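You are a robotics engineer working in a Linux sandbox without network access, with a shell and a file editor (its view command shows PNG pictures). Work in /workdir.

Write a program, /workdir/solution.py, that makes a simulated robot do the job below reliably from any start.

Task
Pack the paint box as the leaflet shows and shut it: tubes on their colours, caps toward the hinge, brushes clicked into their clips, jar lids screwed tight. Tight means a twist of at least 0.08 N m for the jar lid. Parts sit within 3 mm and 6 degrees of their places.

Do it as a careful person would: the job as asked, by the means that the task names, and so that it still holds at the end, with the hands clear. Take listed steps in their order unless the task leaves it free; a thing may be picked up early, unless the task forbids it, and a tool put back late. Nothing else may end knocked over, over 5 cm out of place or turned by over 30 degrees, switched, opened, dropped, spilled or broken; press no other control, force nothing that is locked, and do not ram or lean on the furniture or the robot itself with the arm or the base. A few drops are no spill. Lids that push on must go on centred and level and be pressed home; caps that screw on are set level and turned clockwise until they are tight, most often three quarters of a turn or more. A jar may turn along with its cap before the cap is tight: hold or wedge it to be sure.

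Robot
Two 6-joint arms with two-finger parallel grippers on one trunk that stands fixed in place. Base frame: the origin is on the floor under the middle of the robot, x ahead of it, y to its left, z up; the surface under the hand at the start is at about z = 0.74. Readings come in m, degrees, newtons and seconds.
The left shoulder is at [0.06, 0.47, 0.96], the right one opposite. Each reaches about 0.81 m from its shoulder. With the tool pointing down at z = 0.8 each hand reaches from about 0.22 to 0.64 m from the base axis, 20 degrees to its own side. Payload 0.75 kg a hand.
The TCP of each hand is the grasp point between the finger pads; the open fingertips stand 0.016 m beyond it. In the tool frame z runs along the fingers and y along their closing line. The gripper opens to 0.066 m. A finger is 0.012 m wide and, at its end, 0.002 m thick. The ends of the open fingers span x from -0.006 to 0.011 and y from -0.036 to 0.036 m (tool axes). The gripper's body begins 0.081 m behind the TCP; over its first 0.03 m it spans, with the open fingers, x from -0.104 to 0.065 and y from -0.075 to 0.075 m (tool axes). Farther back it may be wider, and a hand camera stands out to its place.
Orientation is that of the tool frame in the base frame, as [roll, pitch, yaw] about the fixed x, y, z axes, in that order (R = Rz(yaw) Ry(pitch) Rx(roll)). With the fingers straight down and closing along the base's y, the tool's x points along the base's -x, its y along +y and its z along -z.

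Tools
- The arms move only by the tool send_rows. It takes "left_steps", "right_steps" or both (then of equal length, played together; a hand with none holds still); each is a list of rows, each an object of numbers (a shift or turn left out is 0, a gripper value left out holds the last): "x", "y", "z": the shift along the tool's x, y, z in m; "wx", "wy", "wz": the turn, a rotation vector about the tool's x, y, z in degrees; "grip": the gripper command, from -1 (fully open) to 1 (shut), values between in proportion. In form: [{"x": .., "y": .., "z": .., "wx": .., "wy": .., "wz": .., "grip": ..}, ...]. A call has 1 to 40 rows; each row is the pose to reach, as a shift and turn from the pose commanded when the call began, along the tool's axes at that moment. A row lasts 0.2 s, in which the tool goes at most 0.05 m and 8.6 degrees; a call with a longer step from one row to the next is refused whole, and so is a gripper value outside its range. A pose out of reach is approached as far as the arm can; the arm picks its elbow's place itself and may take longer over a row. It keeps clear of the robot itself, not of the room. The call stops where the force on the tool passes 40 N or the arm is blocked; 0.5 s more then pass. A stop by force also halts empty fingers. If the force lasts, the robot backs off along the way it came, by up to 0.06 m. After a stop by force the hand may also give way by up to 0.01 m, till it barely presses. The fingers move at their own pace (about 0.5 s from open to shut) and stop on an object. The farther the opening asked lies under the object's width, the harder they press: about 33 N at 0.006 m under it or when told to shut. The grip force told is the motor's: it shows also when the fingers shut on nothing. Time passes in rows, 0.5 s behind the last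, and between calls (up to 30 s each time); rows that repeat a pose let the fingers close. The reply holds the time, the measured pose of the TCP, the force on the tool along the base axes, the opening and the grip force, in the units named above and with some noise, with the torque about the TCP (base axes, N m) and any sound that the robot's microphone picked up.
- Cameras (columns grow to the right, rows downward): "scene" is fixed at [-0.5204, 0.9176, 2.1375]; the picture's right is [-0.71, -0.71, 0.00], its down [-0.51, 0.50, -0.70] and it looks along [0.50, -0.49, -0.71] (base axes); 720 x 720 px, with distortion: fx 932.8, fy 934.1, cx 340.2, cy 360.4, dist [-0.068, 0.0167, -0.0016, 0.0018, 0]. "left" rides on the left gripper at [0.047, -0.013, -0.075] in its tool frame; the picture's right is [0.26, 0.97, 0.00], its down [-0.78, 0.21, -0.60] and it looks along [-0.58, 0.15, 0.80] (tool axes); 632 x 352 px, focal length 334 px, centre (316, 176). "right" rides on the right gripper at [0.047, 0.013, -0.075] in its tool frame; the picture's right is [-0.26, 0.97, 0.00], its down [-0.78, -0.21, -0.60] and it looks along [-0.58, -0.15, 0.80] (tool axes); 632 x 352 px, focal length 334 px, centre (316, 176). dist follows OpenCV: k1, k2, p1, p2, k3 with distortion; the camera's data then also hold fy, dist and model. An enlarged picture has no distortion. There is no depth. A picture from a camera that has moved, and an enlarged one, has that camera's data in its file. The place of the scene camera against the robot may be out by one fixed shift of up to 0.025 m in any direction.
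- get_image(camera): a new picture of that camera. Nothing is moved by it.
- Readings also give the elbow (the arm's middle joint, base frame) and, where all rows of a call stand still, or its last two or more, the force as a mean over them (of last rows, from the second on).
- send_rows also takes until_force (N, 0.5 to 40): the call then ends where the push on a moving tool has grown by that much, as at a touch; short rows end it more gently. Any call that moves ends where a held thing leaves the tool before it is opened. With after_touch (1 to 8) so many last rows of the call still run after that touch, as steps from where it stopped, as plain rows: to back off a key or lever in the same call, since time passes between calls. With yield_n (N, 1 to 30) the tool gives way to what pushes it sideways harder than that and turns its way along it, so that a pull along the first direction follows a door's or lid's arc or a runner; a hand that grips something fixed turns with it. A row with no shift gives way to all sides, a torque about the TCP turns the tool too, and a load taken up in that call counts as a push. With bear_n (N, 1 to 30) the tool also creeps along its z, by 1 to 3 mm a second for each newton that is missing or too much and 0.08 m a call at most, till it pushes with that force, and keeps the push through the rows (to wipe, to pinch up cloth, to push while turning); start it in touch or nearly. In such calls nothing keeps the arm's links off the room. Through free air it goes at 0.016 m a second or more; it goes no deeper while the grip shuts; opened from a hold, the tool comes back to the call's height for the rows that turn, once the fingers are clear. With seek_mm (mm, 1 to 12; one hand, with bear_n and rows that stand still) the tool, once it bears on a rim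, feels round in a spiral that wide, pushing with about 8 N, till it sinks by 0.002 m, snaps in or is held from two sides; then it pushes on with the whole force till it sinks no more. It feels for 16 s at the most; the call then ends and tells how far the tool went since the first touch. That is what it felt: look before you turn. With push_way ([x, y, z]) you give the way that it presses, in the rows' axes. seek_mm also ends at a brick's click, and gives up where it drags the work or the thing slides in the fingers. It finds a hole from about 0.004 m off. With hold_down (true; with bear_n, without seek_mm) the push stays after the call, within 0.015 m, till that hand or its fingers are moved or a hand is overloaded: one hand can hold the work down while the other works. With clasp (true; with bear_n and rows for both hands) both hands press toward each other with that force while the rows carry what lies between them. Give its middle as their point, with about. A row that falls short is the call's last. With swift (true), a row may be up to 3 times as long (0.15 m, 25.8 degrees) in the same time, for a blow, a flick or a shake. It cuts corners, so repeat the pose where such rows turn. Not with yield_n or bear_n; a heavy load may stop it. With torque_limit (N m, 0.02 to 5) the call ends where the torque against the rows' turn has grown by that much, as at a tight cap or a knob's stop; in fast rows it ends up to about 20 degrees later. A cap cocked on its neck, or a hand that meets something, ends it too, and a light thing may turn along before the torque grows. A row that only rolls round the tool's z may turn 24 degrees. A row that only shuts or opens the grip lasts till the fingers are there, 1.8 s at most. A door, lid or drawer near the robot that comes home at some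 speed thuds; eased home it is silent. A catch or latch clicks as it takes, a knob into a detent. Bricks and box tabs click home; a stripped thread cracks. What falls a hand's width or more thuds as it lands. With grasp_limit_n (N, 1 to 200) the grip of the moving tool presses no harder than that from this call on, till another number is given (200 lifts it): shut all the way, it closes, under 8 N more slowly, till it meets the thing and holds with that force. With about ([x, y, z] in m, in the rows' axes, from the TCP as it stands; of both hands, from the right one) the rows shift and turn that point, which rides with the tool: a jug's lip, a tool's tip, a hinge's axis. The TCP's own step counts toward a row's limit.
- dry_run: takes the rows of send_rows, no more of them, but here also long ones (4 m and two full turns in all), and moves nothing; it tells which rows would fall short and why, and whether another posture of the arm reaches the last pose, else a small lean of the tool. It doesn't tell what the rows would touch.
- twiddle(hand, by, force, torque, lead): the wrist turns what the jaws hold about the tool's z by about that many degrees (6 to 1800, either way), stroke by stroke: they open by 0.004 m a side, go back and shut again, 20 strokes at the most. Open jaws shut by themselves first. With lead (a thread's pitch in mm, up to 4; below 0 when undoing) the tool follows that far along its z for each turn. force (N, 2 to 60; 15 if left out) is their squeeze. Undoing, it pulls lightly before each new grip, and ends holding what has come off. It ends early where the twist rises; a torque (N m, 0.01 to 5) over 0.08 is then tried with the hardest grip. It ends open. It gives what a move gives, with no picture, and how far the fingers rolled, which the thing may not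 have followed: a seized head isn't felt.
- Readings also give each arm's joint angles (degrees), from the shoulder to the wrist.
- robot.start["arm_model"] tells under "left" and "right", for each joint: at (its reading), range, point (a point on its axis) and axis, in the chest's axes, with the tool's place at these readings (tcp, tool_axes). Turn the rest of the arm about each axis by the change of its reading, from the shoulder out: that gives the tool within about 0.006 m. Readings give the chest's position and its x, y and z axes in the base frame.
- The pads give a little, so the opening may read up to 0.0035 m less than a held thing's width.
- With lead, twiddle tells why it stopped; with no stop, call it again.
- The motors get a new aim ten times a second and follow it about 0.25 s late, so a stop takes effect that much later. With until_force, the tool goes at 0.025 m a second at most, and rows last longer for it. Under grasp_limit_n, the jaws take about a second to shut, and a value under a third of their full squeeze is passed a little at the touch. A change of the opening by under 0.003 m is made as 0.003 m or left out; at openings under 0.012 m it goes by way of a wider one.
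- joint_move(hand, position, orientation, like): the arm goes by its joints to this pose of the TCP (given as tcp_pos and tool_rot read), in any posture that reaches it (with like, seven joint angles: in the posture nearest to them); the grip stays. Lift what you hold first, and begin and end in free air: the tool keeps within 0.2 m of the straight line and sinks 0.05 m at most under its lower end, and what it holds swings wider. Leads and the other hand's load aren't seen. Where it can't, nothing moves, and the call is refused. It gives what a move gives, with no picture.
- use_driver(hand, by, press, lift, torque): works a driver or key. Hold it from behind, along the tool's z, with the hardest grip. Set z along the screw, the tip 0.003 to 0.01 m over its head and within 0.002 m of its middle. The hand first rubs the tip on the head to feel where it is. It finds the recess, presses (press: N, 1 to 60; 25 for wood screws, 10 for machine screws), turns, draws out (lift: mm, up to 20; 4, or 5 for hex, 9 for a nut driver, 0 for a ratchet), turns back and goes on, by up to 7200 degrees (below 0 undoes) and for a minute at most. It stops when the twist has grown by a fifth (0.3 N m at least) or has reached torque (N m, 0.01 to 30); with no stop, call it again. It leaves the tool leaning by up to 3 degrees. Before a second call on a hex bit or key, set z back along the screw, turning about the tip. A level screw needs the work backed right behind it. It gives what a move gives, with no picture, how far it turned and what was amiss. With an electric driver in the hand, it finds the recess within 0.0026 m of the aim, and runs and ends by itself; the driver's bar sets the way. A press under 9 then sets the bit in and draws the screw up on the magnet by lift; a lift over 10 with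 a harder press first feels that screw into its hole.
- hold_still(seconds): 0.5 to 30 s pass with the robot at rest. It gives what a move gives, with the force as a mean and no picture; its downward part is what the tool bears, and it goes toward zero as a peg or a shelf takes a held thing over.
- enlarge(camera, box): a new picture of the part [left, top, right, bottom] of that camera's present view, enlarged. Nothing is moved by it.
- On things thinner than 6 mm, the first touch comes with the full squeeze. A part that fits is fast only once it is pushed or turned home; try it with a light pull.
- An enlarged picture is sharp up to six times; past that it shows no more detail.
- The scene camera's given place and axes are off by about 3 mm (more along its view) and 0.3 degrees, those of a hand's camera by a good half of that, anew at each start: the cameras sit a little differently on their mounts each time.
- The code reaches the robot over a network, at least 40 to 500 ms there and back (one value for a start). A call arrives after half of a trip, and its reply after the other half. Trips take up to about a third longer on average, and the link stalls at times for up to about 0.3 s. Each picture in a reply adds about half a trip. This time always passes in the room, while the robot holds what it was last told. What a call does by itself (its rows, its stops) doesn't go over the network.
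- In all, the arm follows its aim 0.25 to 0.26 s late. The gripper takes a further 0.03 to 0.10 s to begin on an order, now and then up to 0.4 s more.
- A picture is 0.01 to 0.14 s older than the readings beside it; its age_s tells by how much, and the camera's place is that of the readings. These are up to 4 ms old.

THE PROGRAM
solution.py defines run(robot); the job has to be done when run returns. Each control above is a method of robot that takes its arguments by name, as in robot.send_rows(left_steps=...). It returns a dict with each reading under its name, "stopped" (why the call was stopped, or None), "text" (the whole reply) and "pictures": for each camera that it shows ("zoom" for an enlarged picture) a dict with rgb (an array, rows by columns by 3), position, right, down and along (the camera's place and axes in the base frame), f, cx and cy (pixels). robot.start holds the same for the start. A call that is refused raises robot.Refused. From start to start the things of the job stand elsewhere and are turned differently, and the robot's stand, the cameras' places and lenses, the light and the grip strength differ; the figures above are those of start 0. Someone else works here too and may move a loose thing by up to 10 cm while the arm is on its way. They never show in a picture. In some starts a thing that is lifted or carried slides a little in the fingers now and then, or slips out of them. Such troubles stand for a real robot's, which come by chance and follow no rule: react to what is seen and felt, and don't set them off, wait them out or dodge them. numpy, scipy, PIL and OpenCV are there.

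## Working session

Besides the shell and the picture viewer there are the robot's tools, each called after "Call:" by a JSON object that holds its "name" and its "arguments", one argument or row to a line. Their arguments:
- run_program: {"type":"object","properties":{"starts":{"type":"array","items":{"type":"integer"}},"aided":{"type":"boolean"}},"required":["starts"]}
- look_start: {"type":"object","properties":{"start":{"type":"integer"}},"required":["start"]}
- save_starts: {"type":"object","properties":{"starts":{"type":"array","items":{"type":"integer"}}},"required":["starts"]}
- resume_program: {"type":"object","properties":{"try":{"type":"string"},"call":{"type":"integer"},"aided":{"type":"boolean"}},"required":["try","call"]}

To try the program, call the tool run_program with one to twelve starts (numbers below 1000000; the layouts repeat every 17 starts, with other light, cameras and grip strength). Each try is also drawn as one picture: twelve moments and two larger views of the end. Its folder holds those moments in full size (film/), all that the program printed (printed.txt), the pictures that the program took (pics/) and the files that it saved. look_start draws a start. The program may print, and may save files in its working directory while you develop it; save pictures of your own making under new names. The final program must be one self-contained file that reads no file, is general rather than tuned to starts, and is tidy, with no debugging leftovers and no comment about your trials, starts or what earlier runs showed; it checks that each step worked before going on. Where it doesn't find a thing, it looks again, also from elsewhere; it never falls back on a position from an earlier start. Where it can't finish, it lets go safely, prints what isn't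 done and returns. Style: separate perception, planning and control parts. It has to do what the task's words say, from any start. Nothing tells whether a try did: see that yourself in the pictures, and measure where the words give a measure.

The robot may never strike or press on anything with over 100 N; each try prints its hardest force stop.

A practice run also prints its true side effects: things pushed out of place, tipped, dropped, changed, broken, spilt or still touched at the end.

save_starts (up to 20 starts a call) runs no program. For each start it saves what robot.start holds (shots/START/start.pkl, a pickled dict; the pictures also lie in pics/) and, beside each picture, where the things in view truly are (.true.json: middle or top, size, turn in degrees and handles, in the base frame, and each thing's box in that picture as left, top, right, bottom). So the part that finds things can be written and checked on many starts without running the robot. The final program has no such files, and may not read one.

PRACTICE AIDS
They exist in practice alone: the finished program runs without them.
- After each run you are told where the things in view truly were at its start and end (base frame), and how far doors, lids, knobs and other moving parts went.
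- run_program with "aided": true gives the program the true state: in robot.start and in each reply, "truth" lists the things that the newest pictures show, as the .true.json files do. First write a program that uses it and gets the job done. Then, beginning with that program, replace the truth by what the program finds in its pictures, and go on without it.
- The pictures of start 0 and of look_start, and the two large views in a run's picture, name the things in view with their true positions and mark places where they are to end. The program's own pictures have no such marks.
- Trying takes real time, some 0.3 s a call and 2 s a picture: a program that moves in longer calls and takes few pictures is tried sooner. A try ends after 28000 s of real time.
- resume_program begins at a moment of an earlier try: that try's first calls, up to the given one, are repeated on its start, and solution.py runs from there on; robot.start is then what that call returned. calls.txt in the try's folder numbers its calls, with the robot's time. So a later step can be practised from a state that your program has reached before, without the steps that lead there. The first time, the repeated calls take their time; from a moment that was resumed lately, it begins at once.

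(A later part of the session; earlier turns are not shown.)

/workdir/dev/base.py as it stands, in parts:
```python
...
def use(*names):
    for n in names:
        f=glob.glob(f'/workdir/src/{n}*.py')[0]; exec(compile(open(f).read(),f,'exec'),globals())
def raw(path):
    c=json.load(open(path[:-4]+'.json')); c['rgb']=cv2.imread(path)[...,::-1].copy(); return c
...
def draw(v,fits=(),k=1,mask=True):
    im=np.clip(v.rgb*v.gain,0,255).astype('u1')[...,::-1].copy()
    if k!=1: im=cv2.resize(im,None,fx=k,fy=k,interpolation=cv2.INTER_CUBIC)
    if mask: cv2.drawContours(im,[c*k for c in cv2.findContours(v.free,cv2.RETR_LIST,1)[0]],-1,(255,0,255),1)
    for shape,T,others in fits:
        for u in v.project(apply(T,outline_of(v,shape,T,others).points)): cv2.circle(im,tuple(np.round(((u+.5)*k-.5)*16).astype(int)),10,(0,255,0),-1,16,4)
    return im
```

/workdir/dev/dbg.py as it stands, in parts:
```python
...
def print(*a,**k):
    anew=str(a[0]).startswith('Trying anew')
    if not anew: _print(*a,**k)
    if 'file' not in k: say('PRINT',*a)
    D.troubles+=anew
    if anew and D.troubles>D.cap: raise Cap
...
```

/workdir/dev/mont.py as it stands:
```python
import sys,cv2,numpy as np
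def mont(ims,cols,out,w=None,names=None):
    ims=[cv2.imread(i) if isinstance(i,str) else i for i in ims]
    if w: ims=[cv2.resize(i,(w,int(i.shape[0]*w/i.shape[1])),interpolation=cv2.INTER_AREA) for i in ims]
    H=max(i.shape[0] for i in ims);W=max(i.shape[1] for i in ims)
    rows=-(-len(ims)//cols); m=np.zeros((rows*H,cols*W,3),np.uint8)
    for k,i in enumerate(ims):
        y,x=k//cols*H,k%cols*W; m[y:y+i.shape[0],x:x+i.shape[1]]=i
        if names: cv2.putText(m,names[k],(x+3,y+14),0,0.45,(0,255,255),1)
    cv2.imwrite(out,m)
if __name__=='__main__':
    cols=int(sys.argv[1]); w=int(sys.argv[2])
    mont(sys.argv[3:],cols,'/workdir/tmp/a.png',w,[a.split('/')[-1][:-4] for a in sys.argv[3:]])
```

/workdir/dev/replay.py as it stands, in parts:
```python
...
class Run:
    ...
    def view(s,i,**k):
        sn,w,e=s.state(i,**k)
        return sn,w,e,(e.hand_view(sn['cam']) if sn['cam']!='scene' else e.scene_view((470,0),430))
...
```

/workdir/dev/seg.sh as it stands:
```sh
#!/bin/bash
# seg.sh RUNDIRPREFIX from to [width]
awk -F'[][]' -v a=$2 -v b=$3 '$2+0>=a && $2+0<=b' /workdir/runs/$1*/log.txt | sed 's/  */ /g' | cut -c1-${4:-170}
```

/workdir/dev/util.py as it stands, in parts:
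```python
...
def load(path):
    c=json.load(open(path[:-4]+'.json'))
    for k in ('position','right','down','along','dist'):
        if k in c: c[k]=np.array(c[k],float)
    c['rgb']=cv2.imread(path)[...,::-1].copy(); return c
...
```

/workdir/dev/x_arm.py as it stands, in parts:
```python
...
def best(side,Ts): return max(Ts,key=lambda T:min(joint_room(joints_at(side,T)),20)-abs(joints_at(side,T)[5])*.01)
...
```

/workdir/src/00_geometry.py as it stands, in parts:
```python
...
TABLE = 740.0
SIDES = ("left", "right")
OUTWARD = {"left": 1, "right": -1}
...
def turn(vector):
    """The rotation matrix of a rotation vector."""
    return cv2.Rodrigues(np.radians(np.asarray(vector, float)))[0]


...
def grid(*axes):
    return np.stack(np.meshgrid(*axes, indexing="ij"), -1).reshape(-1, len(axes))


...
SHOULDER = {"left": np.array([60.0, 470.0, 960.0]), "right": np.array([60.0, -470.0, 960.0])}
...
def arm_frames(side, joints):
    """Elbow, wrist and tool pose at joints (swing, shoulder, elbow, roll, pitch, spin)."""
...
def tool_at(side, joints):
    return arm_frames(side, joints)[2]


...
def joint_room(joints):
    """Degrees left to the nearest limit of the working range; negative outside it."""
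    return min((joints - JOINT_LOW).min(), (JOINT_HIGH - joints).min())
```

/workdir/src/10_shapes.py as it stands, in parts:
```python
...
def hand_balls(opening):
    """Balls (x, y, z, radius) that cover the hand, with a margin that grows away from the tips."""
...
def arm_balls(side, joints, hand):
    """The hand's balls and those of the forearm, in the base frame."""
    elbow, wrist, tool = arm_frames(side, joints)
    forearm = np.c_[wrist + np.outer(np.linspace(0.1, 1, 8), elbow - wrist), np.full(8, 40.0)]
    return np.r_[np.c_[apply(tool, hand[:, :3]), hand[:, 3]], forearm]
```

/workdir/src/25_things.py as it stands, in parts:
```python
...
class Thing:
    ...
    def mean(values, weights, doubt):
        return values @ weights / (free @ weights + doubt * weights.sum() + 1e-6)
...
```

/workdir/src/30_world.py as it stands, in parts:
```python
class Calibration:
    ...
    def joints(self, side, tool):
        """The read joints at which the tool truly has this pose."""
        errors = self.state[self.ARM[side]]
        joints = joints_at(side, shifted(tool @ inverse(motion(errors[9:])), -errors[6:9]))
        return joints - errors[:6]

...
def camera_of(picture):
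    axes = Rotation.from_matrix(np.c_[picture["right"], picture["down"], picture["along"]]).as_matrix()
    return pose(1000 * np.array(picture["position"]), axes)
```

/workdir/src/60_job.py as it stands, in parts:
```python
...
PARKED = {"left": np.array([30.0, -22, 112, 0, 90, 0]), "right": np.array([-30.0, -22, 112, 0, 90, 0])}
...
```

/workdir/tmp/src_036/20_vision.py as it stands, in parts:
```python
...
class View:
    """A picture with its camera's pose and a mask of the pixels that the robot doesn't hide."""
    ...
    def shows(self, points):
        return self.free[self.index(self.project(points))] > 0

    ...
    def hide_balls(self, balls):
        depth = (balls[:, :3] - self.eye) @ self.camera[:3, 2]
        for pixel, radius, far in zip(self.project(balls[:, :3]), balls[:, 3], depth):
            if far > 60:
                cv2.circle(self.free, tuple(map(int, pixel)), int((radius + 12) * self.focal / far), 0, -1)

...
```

```bash
cd /workdir && head -30 runs/039_start9/log.txt | cut -c1-250; ls runs/039_start9 runs/039_start9/pics | head -50; dev/seg.sh 039_start10 120 150 220; cat dev/pics.py dev/replay.py
```

```text
[5]      boxfit None 0.11 423 [-4.   6.6  0.1  0.  -0.   1.7] err [ 178.3 -160.7    0.1  118.7]
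[5] PRINT Trying anew: the box is not to be seen.
[5]   recover Traceback (most recent call last):   File "solution.py", line 2735, in g     r=f(s,*a,**k)   File "solution.py", line 2171, in get_ready     self.eyes.find_box()     ~~~~~~~~~~~~~~~~~~^^   File "solution.py", line 2735, in g     r=f(s,*
[8]      boxfit None 0.10 397 [-1.9  5.3  0.   0.   0.  -0.8] err [ 175.8 -160.4    0.   116.2]
[8] PRINT recover failed Trouble('the box is not to be seen') call last):   File "solution.py", line 2406, in recover     self.eyes.find_box()     ~~~~~~~~~~~~~~~~~~^^   File "solution.py", line 2735, in g     r=f(s,*a,**k)   File "solution.py", line
[8]   recover Traceback (most recent call last):   File "solution.py", line 2735, in g     r=f(s,*a,**k)   File "solution.py", line 2171, in get_ready     self.eyes.find_box()     ~~~~~~~~~~~~~~~~~~^^   File "solution.py", line 2735, in g     r=f(s,*
[11]      boxfit None 0.11 421 [-9.2  5.4  0.1  0.   0.   1.5] err [ 182.5 -157.5    0.1  118.5]
[11] PRINT recover failed Trouble('the box is not to be seen') call last):   File "solution.py", line 2406, in recover     self.eyes.find_box()     ~~~~~~~~~~~~~~~~~~^^   File "solution.py", line 2735, in g     r=f(s,*a,**k)   File "solution.py", lin
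[11]   recover Traceback (most recent call last):   File "solution.py", line 2735, in g     r=f(s,*a,**k)   File "solution.py", line 2171, in get_ready     self.eyes.find_box()     ~~~~~~~~~~~~~~~~~~^^   File "solution.py", line 2735, in g     r=f(s,
[14]      boxfit None 0.11 390 [ 3.6  5.6  0.   0.   0.  -0.9] err [ 170.8 -162.9    0.   116.1]
[14] PRINT recover failed Trouble('the box is not to be seen') call last):   File "solution.py", line 2406, in recover     self.eyes.find_box()     ~~~~~~~~~~~~~~~~~~^^   File "solution.py", line 2735, in g     r=f(s,*a,**k)   File "solution.py", lin
[19]      boxfit None 0.00 87 [ 0.  -0.4  0.   0.  -0.  -0.1] err [-178.7  -50.2    0.    -3.1]
[19] PRINT Trying anew: the box is not to be seen.
[19]   recover Traceback (most recent call last):   File "solution.py", line 2735, in g     r=f(s,*a,**k)   File "solution.py", line 2171, in get_ready     self.eyes.find_box()     ~~~~~~~~~~~~~~~~~~^^   File "solution.py", line 2735, in g     r=f(s,
[22]      boxfit None 0.00 83 [ 0.  -0.4  0.   0.  -0.  -0.1] err [-178.7  -50.2    0.    -3.1]
[22] PRINT recover failed Trouble('the box is not to be seen') call last):   File "solution.py", line 2406, in recover     self.eyes.find_box()     ~~~~~~~~~~~~~~~~~~^^   File "solution.py", line 2735, in g     r=f(s,*a,**k)   File "solution.py", lin
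[22]   recover Traceback (most recent call last):   File "solution.py", line 2735, in g     r=f(s,*a,**k)   File "solution.py", line 2171, in get_ready     self.eyes.find_box()     ~~~~~~~~~~~~~~~~~~^^   File "solution.py", line 2735, in g     r=f(s,
[25]      boxfit None 0.00 77 [ 0.  -3.   0.   0.  -0.  -0.8] err [-176.1  -50.5    0.    -3.8]
[25] PRINT recover failed Trouble('the box is not to be seen') call last):   File "solution.py", line 2406, in recover     self.eyes.find_box()     ~~~~~~~~~~~~~~~~~~^^   File "solution.py", line 2735, in g     r=f(s,*a,**k)   File "solution.py", lin
[25]   recover Traceback (most recent call last):   File "solution.py", line 2735, in g     r=f(s,*a,**k)   File "solution.py", line 2171, in get_ready     self.eyes.find_box()     ~~~~~~~~~~~~~~~~~~^^   File "solution.py", line 2735, in g     r=f(s,
[28]      boxfit None 0.00 75 [ 0.  -0.1  0.   0.  -0.  -0. ] err [-172.4  -44.8    0.    -3. ]
[28] PRINT recover failed Trouble('the box is not to be seen') call last):   File "solution.py", line 2406, in recover     self.eyes.find_box()     ~~~~~~~~~~~~~~~~~~^^   File "solution.py", line 2735, in g     r=f(s,*a,**k)   File "solution.py", lin
[33]      boxfit None 0.00 73 [-0.   0.2 -0.  -0.   0.   0. ] err [-173.3  -50.8   -0.    -3. ]
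[33] PRINT Trying anew: the box is not to be seen.
[33]   recover Traceback (most recent call last):   File "solution.py", line 2735, in g     r=f(s,*a,**k)   File "solution.py", line 2171, in get_ready     self.eyes.find_box()     ~~~~~~~~~~~~~~~~~~^^   File "solution.py", line 2735, in g     r=f(s,
[36]      boxfit None 0.00 70 [-0.   0.1 -0.  -0.   0.   0. ] err [-173.2  -50.8   -0.    -3. ]
[36] PRINT recover failed Trouble('the box is not to be seen') call last):   File "solution.py", line 2406, in recover     self.eyes.find_box()     ~~~~~~~~~~~~~~~~~~^^   File "solution.py", line 2735, in g     r=f(s,*a,**k)   File "solution.py", lin
[36]   recover Traceback (most recent call last):   File "solution.py", line 2735, in g     r=f(s,*a,**k)   File "solution.py", line 2171, in get_ready     self.eyes.find_box()     ~~~~~~~~~~~~~~~~~~^^   File "solution.py", line 2735, in g     r=f(s,
[39]      boxfit None 0.00 24 [-3.8  0.  -0.   0.  -0.   1.6] err [-213.4 -139.3   -0.   -93.4]
[39] PRINT recover failed Trouble('the box is not to be seen') call last):   File "solution.py", line 2406, in recover     self.eyes.find_box()     ~~~~~~~~~~~~~~~~~~^^   File "solution.py", line 2735, in g     r=f(s,*a,**k)   File "solution.py", lin
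runs/039_start9:
calls.txt
film
film.png
log.txt
marks.pkl
pics
printed.txt
snaps.pkl
solution.py

runs/039_start9/pics:
000_left.json
000_left.png
000_right.json
000_right.png
000_scene.json
000_scene.png
007_zoom.json
007_zoom.png
010_zoom.json
010_zoom.png
014_zoom.json
014_zoom.png
017_zoom.json
017_zoom.png
024_zoom.json
024_zoom.png
028_zoom.json
028_zoom.png
031_zoom.json
031_zoom.png
035_zoom.json
035_zoom.png
042_zoom.json
042_zoom.png
045_zoom.json
045_zoom.png
049_zoom.json
049_zoom.png
053_zoom.json
053_zoom.png
[120] boxfit None 0.84 475 [ 5.9 12.8 0.5 -0.1 -0. -5.7] err [ 0. -4.9 -0.5 -0.5]
[120] box moved [448.7 76.4]
[122] boxfit None 0.86 458 [ 1.7 4. 0.5 -0.4 -0. -1.5] err [ 0.1 -5. -0.5 -0.7]
[122] box moved [455.6 82.9]
[124] boxfit None 0.73 503 [ 0.5 2. 0.9 -0.5 -0.2 0.1] err [ 1.7 -5.7 -1.1 -0.4]
[124] box moved [460.2 86.8]
[126] boxfit None 0.64 400 [-0.5 2.7 1.1 -0.8 -0.6 0. ] err [ 4.3 -5.4 -0.9 -0.1]
[126] box moved [462.8 86.1]
[128] boxfit None 0.67 429 [ 3.5 -2.5 -0.1 -0.5 0.1 -1.3] err [-1. -5.2 -2.1 -0.3]
[128] boxfit None 0.24 459 [ 3.2 -5.1 -0. -0.3 0.2 -0.8] err [71.4 24.9 -2. 4.2]
[129] boxfit None 0.25 374 [ -0.7 -15.1 -0. -0.2 0.1 -2.9] err [70.3 24.4 -2. 4.1]
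[129] PRINT Trying anew: the box is not to be seen.
[129] recover nt call last): File "solution.py", line 2735, in g r=f(s,*a,**k) File "solution.py", line 2377, in drag self.eyes.find_box(levelled(guess, TABLE)) ~~~~~~~~~~~~~~~~~~^^^^^^^^^^^^^^^^^^^^^^^^ File "solution.p
[130] grip 25.5 -> 25.7
[134] boxfit None 0.19 296 [-4.7 2.2 0.2 -0.1 -0. 5.8] err [ 6.5 -4.6 0.2 -10.2]
[134] boxfit None 0.20 441 [-0.8 9.7 0.1 -0.3 0.4 5.1] err [137.7 52.6 0.1 9.1]
[135] boxfit None 0.22 429 [ 7.6 18.1 0.1 -0.1 0.2 6.1] err [138.4 52.4 0.1 9.1]
[135] PRINT recover failed Trouble('the box is not to be seen') call last): File "solution.py", line 2406, in recover self.eyes.find_box() ~~~~~~~~~~~~~~~~~~^^ File "solution.py", line 2735, in g r=f(s,*a,**k) File "solu
[135] recover nt call last): File "solution.py", line 2735, in g r=f(s,*a,**k) File "solution.py", line 2377, in drag self.eyes.find_box(levelled(guess, TABLE)) ~~~~~~~~~~~~~~~~~~^^^^^^^^^^^^^^^^^^^^^^^^ File "solution.p
[138] boxfit None 0.18 294 [-4.2 1.9 0.1 -0.2 -0. 4.7] err [ 5.9 -4.8 0.1 -11.3]
[138] boxfit None 0.19 421 [ 4.1 4. 0.1 -0.3 0.4 4.7] err [130.9 49.6 0.1 8.6]
[139] boxfit None 0.17 344 [20.2 1.4 -0. -0.2 0.2 3.4] err [95.9 34. -0. 6.4]
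[139] PRINT recover failed Trouble('the box is not to be seen') call last): File "solution.py", line 2406, in recover self.eyes.find_box() ~~~~~~~~~~~~~~~~~~^^ File "solution.py", line 2735, in g r=f(s,*a,**k) File "solu
[139] recover nt call last): File "solution.py", line 2735, in g r=f(s,*a,**k) File "solution.py", line 2377, in drag self.eyes.find_box(levelled(guess, TABLE)) ~~~~~~~~~~~~~~~~~~^^^^^^^^^^^^^^^^^^^^^^^^ File "solution.p
[142] boxfit None 0.17 292 [ 1.3 1.1 0.1 0.1 -0.2 4.6] err [ 2. -8.7 0.1 -11.5]
[142] boxfit None 0.20 412 [ 4.7 15.4 0.1 -0.3 0.4 4.7] err [130.1 49.2 0.1 8.6]
[143] boxfit None 0.17 344 [14.4 1.6 -0. -0.2 0.2 3.4] err [96. 33.7 -0. 6.4]
[143] PRINT recover failed Trouble('the box is not to be seen') call last): File "solution.py", line 2406, in recover self.eyes.find_box() ~~~~~~~~~~~~~~~~~~^^ File "solution.py", line 2735, in g r=f(s,*a,**k) File "solu
[143] ===== pack white tube 1 t=421 real=663
[143] aside jar
[143] take jar right [294.6 -84.1 758. ] tilt 0 [58. 36. 94. 0. 49. 38.]
[146] ok jar sup 0.98 n 131 col 0.82 sh 1.00 [296.7 -85.2 758. ] err [ 2.7 -4.2 0. -0.1]
[149] settled [ 0.5 -1.2 -0.4] 0.2
[150] ok jar sup 0.83 n 195 col 0.79 sh 1.00 [297.7 -85. 758.1] err [ 3.7 -4. 0.1 -1.5]
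# pics.py RUN n1 n2 ... : the pictures of those calls -> tmp/a.png, with the truth of things matching WORD
exec(open('/workdir/dev/replay.py').read())
R=Run(sys.argv[1]+'*'); ims=[]; word=os.environ.get('W')
for n in sys.argv[2:]:
    sn=min(R.snaps,key=lambda s:abs(s['n']-int(n))); im=cv2.imread(sn['file']); s=min(500/im.shape[1],280/im.shape[0]) if sn['cam']!='scene' else 280/im.shape[0]
    im=cv2.resize(im,None,fx=s,fy=s,interpolation=cv2.INTER_AREA); im=np.pad(im,((0,282-im.shape[0]),(0,502-im.shape[1]),(0,0))); cv2.putText(im,f"{sn['n']} {sn['cam']}",(5,18),0,.6,(0,255,255),2); ims.append(im)
    if word: print(sn['n'],[(t['name'][:9],[round(c*1e3) for c in t['centre']],t['yaw'],t.get('tilt')) for t in sn['truth'] if any(x in t['name'] for x in word.split(',')) and 'yaw' in t])
c=min(3,len(ims)); ims+=[ims[0]*0]*(-len(ims)%c); cv2.imwrite('/workdir/tmp/a.png',np.vstack([np.hstack(ims[k:k+c]) for k in range(0,len(ims),c)]))
exec(open('/workdir/dev/base.py').read())
use('10','20','25','30','40','45','50','60')
class FakeLink(Link):
    def __init__(s): pass
    def picture(s,c): return s.pic
    def enlarged(s,c,b): return s.pic
class Run:
    def __init__(s,name):
        s.dir=glob.glob(f'/workdir/runs/{name}')[0]; s.snaps=pickle.load(open(s.dir+'/snaps.pkl','rb'))
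        files=sorted(f for f in glob.glob(s.dir+'/pics/*.png') if not os.path.basename(f).startswith('000'))
        files.sort(key=lambda f:int(os.path.basename(f).split('_')[0]))
        pos=[json.load(open(f[:-4]+'.json'))['position'] for f in files]; k=0
        for sn in s.snaps:
            j=k
            while j<len(files) and norm(np.array(pos[j])-sn['pos'])>2e-4: j+=1
            sn['file']=files[j] if j<len(files) else None
            if j<len(files): k=j+1
    def index(s,n): return [i for i,x in enumerate(s.snaps) if x['n']==n][0]
    def state(s,i,final_cal=False,blank=False):
        sn=s.snaps[i]; link=FakeLink(); link.readings=sn['readings']; link.pic=raw(sn['file']); w=World()
        link.start={'pictures':{'scene':raw((glob.glob(s.dir+'/pics/000_scene.png')+['/workdir/start0/pics/000_scene.png'])[0])}}
        c=w.calibration; c.state,c.spread,c.mount=copy.deepcopy((s.snaps[-1] if final_cal else sn)['cal'])
        for t,(p,d,ib,pk,seat,*_) in zip([w.box,w.rest]+w.parts,sn['things']):
            if not blank or t is w.box: t.pose,t.doubt,t.in_box,t.packed=p,d,ib,pk
        if final_cal: w.put_box(c.box)
        w.cover=sn['cover']; w.edge=sn.get('edge',215); w.mark_clear(np.unpackbits(sn['clear'])[:w.clear.size].reshape(w.clear.shape)>0)
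        e=Eyes(link,w); e.scene_shift=np.zeros(3) if sn.get('shift') is None else sn['shift']; return sn,w,e
    def view(s,i,**k):
        sn,w,e=s.state(i,**k)
        return sn,w,e,(e.hand_view(sn['cam']) if sn['cam']!='scene' else e.scene_view((470,0),430))
def tname(t): return {'tube':t.colour+' paint tube','brush':t.colour+' paint brush','jar':'wax jar','tin':'tack tin','lid':'jar lid','box':'paint box','rest':'-'}[t.kind]
def tru(truth,t,frame=None):
    ts=[tpose(x) for x in truth if x['name']==tname(t)]
    if not ts: return None
    return ts[0] if frame is None else min(ts,key=lambda T:norm(T[:3,3]-frame[:3,3]))
def terr(truth,t,frame):
    T=None if frame is None else tru(truth,t,frame)
    return None if T is None else np.r_[frame[:3,3]-T[:3,3],wrap(yaw_of(frame)-yaw_of(T),t.period)]
def crop(v,im,k,T,r):
    u=(v.project(T[:3,3])+.5)*k; r=int(r*v.focal/norm(T[:3,3]-v.eye)*k); x,y=int(u[0]),int(u[1])
    im=cv2.copyMakeBorder(im,2000,2000,2000,2000,0); return im[2000+y-r:2000+y+r,2000+x-r:2000+x+r]
```

```bash
cd /workdir && cat > dev/big.py <<'EOF'
# big.py RUN:N ... -> tmp/a.png, pictures at 520 px
exec(open('/workdir/dev/replay.py').read())
ims=[];Rs={}
for a in sys.argv[1:]:
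    r,n=a.split(':'); R=Rs.setdefault(r,None) or Run(r+'*'); Rs[r]=R
    sn=min(R.snaps,key=lambda s:abs(s['n']-int(n))); im=cv2.imread(sn['file']); s=520/im.shape[1]
    im=cv2.resize(im,None,fx=s,fy=s,interpolation=cv2.INTER_AREA); im=np.pad(im,((0,522-im.shape[0]),(0,522-im.shape[1]),(0,0))); cv2.putText(im,f"{r} {sn['n']} {sn['cam']}",(5,18),0,.6,(0,255,255),2); ims.append(im)
c=min(3,len(ims)); ims+=[ims[0]*0]*(-len(ims)%c); cv2.imwrite('/workdir/tmp/a.png',np.vstack([np.hstack(ims[k:k+c]) for k in range(0,len(ims),c)]))
EOF
python3 dev/big.py 039_start9:5 039_start9:19 039_start9:39 039_start10:124 039_start10:128 039_start10:134
```

```text
(no output)
```

View /workdir/tmp/a.png

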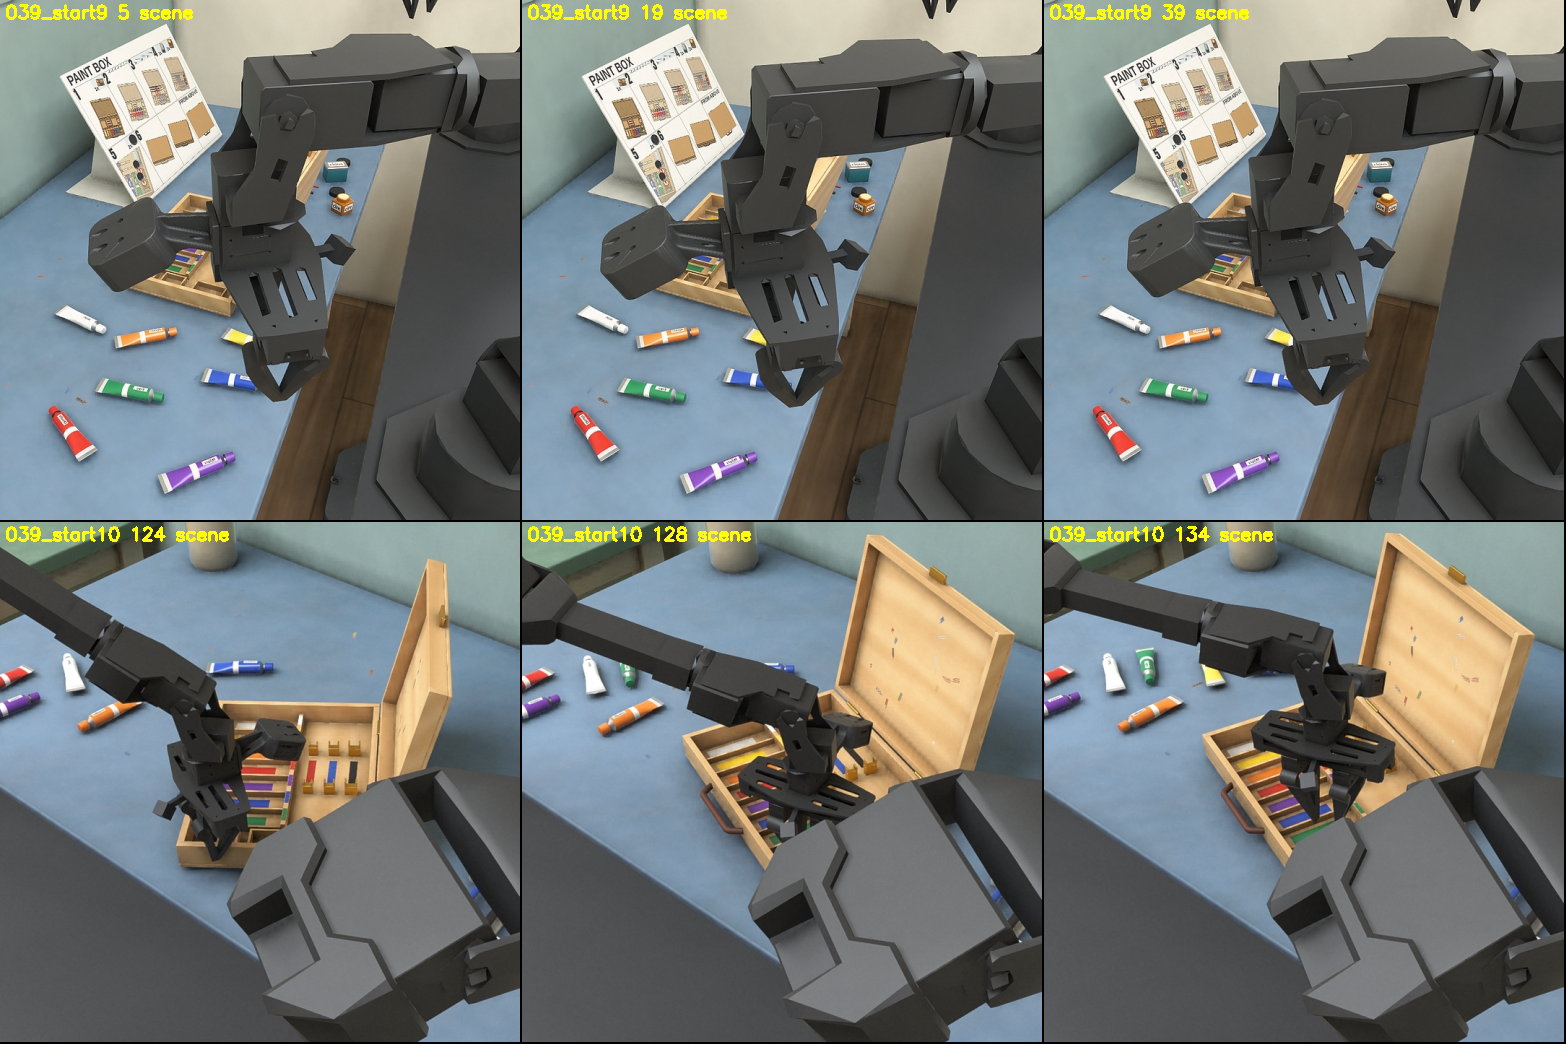

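```bash
cd /workdir && cat dev/base.py; ls shots; cat > dev/t30.py <<'EOF'
exec(open('/workdir/dev/base.py').read())
use('10','20','25','30','40','45','50','60')
for s in sorted(map(int,os.listdir('/workdir/shots'))):
    j=json.load(open(glob.glob(f'/workdir/shots/{s}/pics/*scene.json')[0])); print(s,s%17,np.round(np.array(j['position'])*1e3),np.round(j['along'],2) if 'along' in j else j.keys(), j.get('f') or j.get('fx'))
for side in SIDES: print([np.round(x if x.ndim==1 else x[:3,3]) for x in arm_frames(side,PARKED[side])])
EOF
python3 dev/t30.py
```

```text
import glob,json,pickle,sys,time,os
sys.path.insert(0,'/workdir/dev')
from mont import mont
def use(*names):
    for n in names:
        f=glob.glob(f'/workdir/src/{n}*.py')[0]; exec(compile(open(f).read(),f,'exec'),globals())
def raw(path):
    c=json.load(open(path[:-4]+'.json')); c['rgb']=cv2.imread(path)[...,::-1].copy(); return c
def campose(c): return pose(np.array(c['position'])*1e3,Rotation.from_matrix(np.c_[c['right'],c['down'],c['along']]).as_matrix())
def toolof(st,s): return pose(np.array(st[s+'_tcp_pos'])*1e3,Rotation.from_euler('xyz',st[s+'_tool_rot'],degrees=True).as_matrix())
use('00')
np.set_printoptions(precision=2,suppress=True,linewidth=170)
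def shape_of(name):
    w=name.split()
    if w[-1]=='tube': return SH.setdefault(name,None) or SH.__setitem__(name,tube_shape(w[0])) or SH[name]
    if w[-1]=='brush': return SH.setdefault(name,None) or SH.__setitem__(name,brush_shape(w[0])) or SH[name]
    return {'wax jar':JAR,'tack tin':TIN,'jar lid':LID,'paint box':BOX}[name]
SH={}
def tpose(t):
    T=level_pose(*np.array(t['centre'])*1e3,t['yaw']); return T@pose((0,10.7,-18)) if t['name']=='paint box' else T
def truth(s):
    T={}
    for c in('scene','left','right'):
        for t in json.load(open(f'/workdir/shots/{s}/pics/000_{c}.true.json'))['things']:
            if 'size' in t: T[t['name'],tuple(t['centre'])]=t
    return list(T.values())
def draw(v,fits=(),k=1,mask=True):
    im=np.clip(v.rgb*v.gain,0,255).astype('u1')[...,::-1].copy()
    if k!=1: im=cv2.resize(im,None,fx=k,fy=k,interpolation=cv2.INTER_CUBIC)
    if mask: cv2.drawContours(im,[c*k for c in cv2.findContours(v.free,cv2.RETR_LIST,1)[0]],-1,(255,0,255),1)
    for shape,T,others in fits:
        for u in v.project(apply(T,outline_of(v,shape,T,others).points)): cv2.circle(im,tuple(np.round(((u+.5)*k-.5)*16).astype(int)),10,(0,255,0),-1,16,4)
    return im
0
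1
10
11
12
13
14
15
16
2
3
4
5
6
7
8
9
0 0 [-520.  918. 2138.] [ 0.5  -0.5  -0.71] 932.8
1 1 [-116.  442. 1689.] [ 0.49 -0.43 -0.76] 726.7
2 2 [  80. -652. 1568.] [ 0.43  0.54 -0.73] 663.6
3 3 [  -2. -661. 1552.] [ 0.51  0.51 -0.7 ] 577.6
4 4 [ -54.   91. 2231.] [ 0.36 -0.11 -0.93] 786.8
5 5 [-452. 1140. 2001.] [ 0.48 -0.62 -0.63] 932.8
6 6 [ 103. -586. 1682.] [ 0.42  0.4  -0.82] 609.6
7 7 [ 180. -656. 1720.] [ 0.33  0.4  -0.85] 534.6
8 8 [ 356.  580. 1761.] [ 0.12 -0.48 -0.87] 526.4
9 9 [ 204.  869. 1382.] [ 0.27 -0.74 -0.62] 656.6
10 10 [-203. -603. 1541.] [ 0.6   0.48 -0.64] 540.4
11 11 [-262. 1016. 2260.] [ 0.34 -0.49 -0.8 ] 932.8
12 12 [-207.  824. 1832.] [ 0.38 -0.55 -0.74] 895.5
13 13 [-158. -565. 1622.] [ 0.56  0.39 -0.73] 534.6
14 14 [-398.  990. 2158.] [ 0.48 -0.51 -0.71] 932.8
15 15 [-239. -657. 1906.] [ 0.48  0.47 -0.74] 814.8
16 16 [ 188. -677. 1649.] [ 0.26  0.5  -0.83] 602.2
[array([  11.,  442., 1261.]), array([ 271.,  592., 1261.]), array([ 271.,  592., 1061.])]
[array([  11., -442., 1261.]), array([ 271., -592., 1261.]), array([ 271., -592., 1061.])]
```

```bash
cd /workdir && cat > dev/t31.py <<'EOF'
exec(open('/workdir/dev/replay.py').read())
ims=[];Rs={}
for a in sys.argv[1:]:
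    r,n=a.split(':'); R=Rs.get(r) or Run(r+'*'); Rs[r]=R
    i=min(range(len(R.snaps)),key=lambda k:abs(R.snaps[k]['n']-int(n)))
    sn,w,e,v=R.view(i); im=cv2.resize(draw(v),(520,520),interpolation=cv2.INTER_AREA); cv2.putText(im,f"{r} {sn['n']}",(5,18),0,.6,(0,255,255),2); ims.append(im)
c=min(3,len(ims)); ims+=[ims[0]*0]*(-len(ims)%c); cv2.imwrite('/workdir/tmp/a.png',np.vstack([np.hstack(ims[k:k+c]) for k in range(0,len(ims),c)]))
EOF
python3 dev/t31.py 039_start9:5 039_start10:128 039_start10:134 039_start13:200 039_start6:200 039_start2:300; for s in 2 4 6 7 8 10 13; do echo $s $(grep "boxfit None" runs/039_start$s/log.txt | awk '{print $4}' | sort | head -8 | tr '\n' ' '); done
```

```text
2 0.16 0.90 0.90 0.91 0.91 0.91 0.92 0.92
4 0.97 0.97 0.97 0.97 0.97 0.97 0.97 0.97
6 0.26 0.30 0.42 0.46 0.67 0.72 0.73 0.74
7 0.94 0.94 0.94 0.94 0.94 0.94 0.94 0.94
8 0.18 0.21 0.23 0.23 0.24 0.25 0.26 0.26
10 0.04 0.07 0.15 0.17 0.17 0.17 0.17 0.18
13 0.94 0.94 0.94 0.95 0.95 0.95 0.95 0.95
```

View /workdir/tmp/a.png

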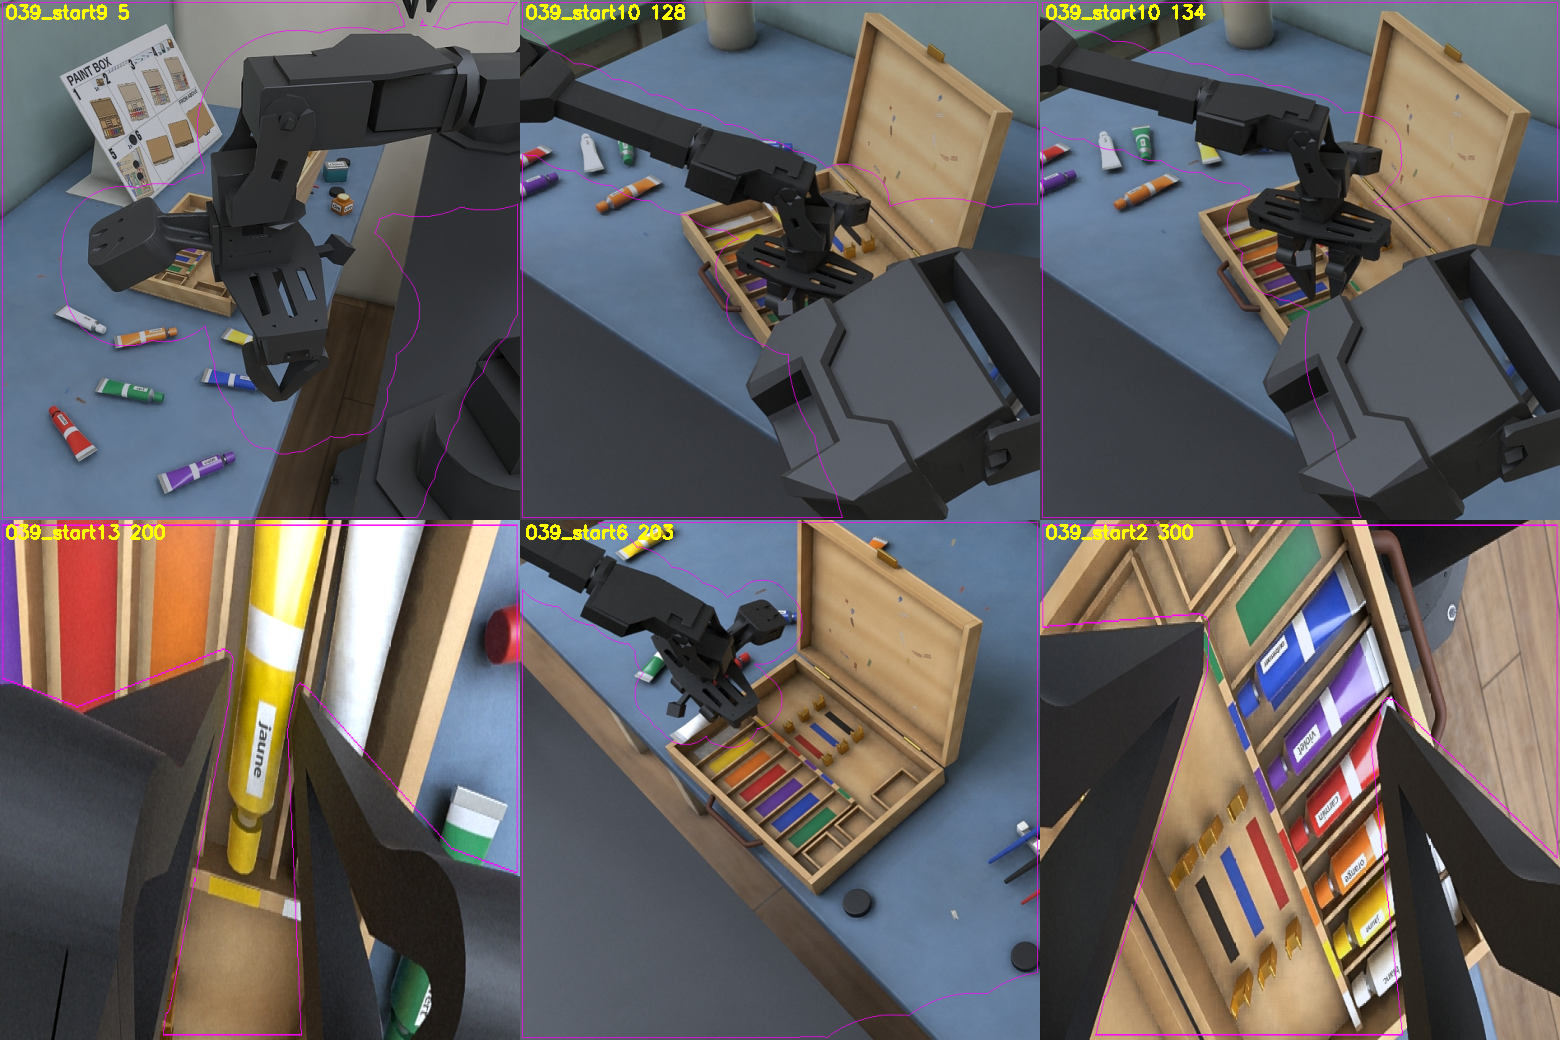

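```bash
cd /workdir && cp -r src tmp/src_039 && cat > dev/t32.py <<'EOF'
exec(open('/workdir/dev/base.py').read())
use('10','20','25','30','40','45','50','60')
def balls(side,joints,opening=66):
    upper=turn(Z*joints[0])@turn(Y*joints[1]); top=SHOULDER[side]+upper@(0,0,300)
    up=np.r_[np.linspace(SHOULDER[side],top,8),[arm_frames(side,joints)[0]],np.linspace(SHOULDER[side]-200*Z,SHOULDER[side],5)]
    return np.r_[arm_balls(side,joints,hand_balls(opening)),np.c_[up,np.full(len(up),50.)]]
pts=grid(np.arange(260,700,30),np.arange(-210,271,30),(TABLE,TABLE+120))
for s in range(17):
    c=raw(f'/workdir/shots/{s}/pics/000_scene.png'); out=[]
    for side in SIDES:
        o=OUTWARD[side]; res=[]
        for sw,sh,fo in grid((0,15,30,45,60),(-55,-40,-22,0,15),(90,110)):
            q=np.array([sw*o,sh,fo-sh,0,180-fo,0.]); b=balls(side,q); t=tool_at(side,q)[:3,3]
            if joint_room(q)<2 or np.abs(b[:,1]).max()>740 or t[2]<1020 or t[0]<200: continue
            v=View(c,camera_of(c)); v.hide_balls(b); res.append((1-v.shows(pts).mean(),q,t))
        base=[r for r in res if np.allclose(r[1],PARKED[side])][0][0]; best=min(res,key=lambda r:r[0]+0.0002*np.abs(r[1]-PARKED[side]).sum())
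        out.append(f'{side} {base:.2f} -> {best[0]:.2f} {best[1][:3]} {best[2].round()}')
    print(s,*out)
EOF
python3 dev/t32.py
```

```text
0 left 0.23 -> 0.14 [15. 15. 75.] [ 481.  583. 1034.] right 0.00 -> 0.00 [-30. -22. 112.] [ 271. -592. 1061.]
1 left 0.00 -> 0.00 [ 30. -22. 112.] [ 271.  592. 1061.] right 0.00 -> 0.00 [-30. -22. 112.] [ 271. -592. 1061.]
2 left 0.00 -> 0.00 [ 30. -22. 112.] [ 271.  592. 1061.] right 0.03 -> 0.00 [-45. -22. 112.] [ 232. -642. 1061.]
3 left 0.00 -> 0.00 [ 30. -22. 112.] [ 271.  592. 1061.] right 0.18 -> 0.11 [-45. -22. 112.] [ 232. -642. 1061.]
4 left 0.00 -> 0.00 [ 30. -22. 112.] [ 271.  592. 1061.] right 0.00 -> 0.00 [-30. -22. 112.] [ 271. -592. 1061.]
5 left 0.55 -> 0.44 [15. 15. 75.] [ 481.  583. 1034.] right 0.00 -> 0.00 [-30. -22. 112.] [ 271. -592. 1061.]
6 left 0.00 -> 0.00 [ 30. -22. 112.] [ 271.  592. 1061.] right 0.00 -> 0.00 [-30. -22. 112.] [ 271. -592. 1061.]
7 left 0.00 -> 0.00 [ 30. -22. 112.] [ 271.  592. 1061.] right 0.00 -> 0.00 [-30. -22. 112.] [ 271. -592. 1061.]
8 left 0.00 -> 0.00 [ 30. -22. 112.] [ 271.  592. 1061.] right 0.00 -> 0.00 [-30. -22. 112.] [ 271. -592. 1061.]
9 left 0.96 -> 0.12 [ 0. 15. 75.] [ 496.  470. 1034.] right 0.00 -> 0.00 [-30. -22. 112.] [ 271. -592. 1061.]
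10 left 0.00 -> 0.00 [ 30. -22. 112.] [ 271.  592. 1061.] right 0.45 -> 0.05 [-15.  15.  75.] [ 481. -583. 1034.]
11 left 0.09 -> 0.07 [ 45. -22. 112.] [ 232.  642. 1061.] right 0.00 -> 0.00 [-30. -22. 112.] [ 271. -592. 1061.]
12 left 0.27 -> 0.22 [ 45. -22. 112.] [ 232.  642. 1061.] right 0.00 -> 0.00 [-30. -22. 112.] [ 271. -592. 1061.]
13 left 0.00 -> 0.00 [ 30. -22. 112.] [ 271.  592. 1061.] right 0.06 -> 0.00 [  0. -40. 130.] [ 213. -470. 1028.]
14 left 0.20 -> 0.17 [ 45. -22. 112.] [ 232.  642. 1061.] right 0.00 -> 0.00 [-30. -22. 112.] [ 271. -592. 1061.]
15 left 0.00 -> 0.00 [ 30. -22. 112.] [ 271.  592. 1061.] right 0.01 -> 0.00 [-15. -22. 112.] [ 295. -533. 1061.]
16 left 0.00 -> 0.00 [ 30. -22. 112.] [ 271.  592. 1061.] right 0.00 -> 0.00 [-30. -22. 112.] [ 271. -592. 1061.]
```

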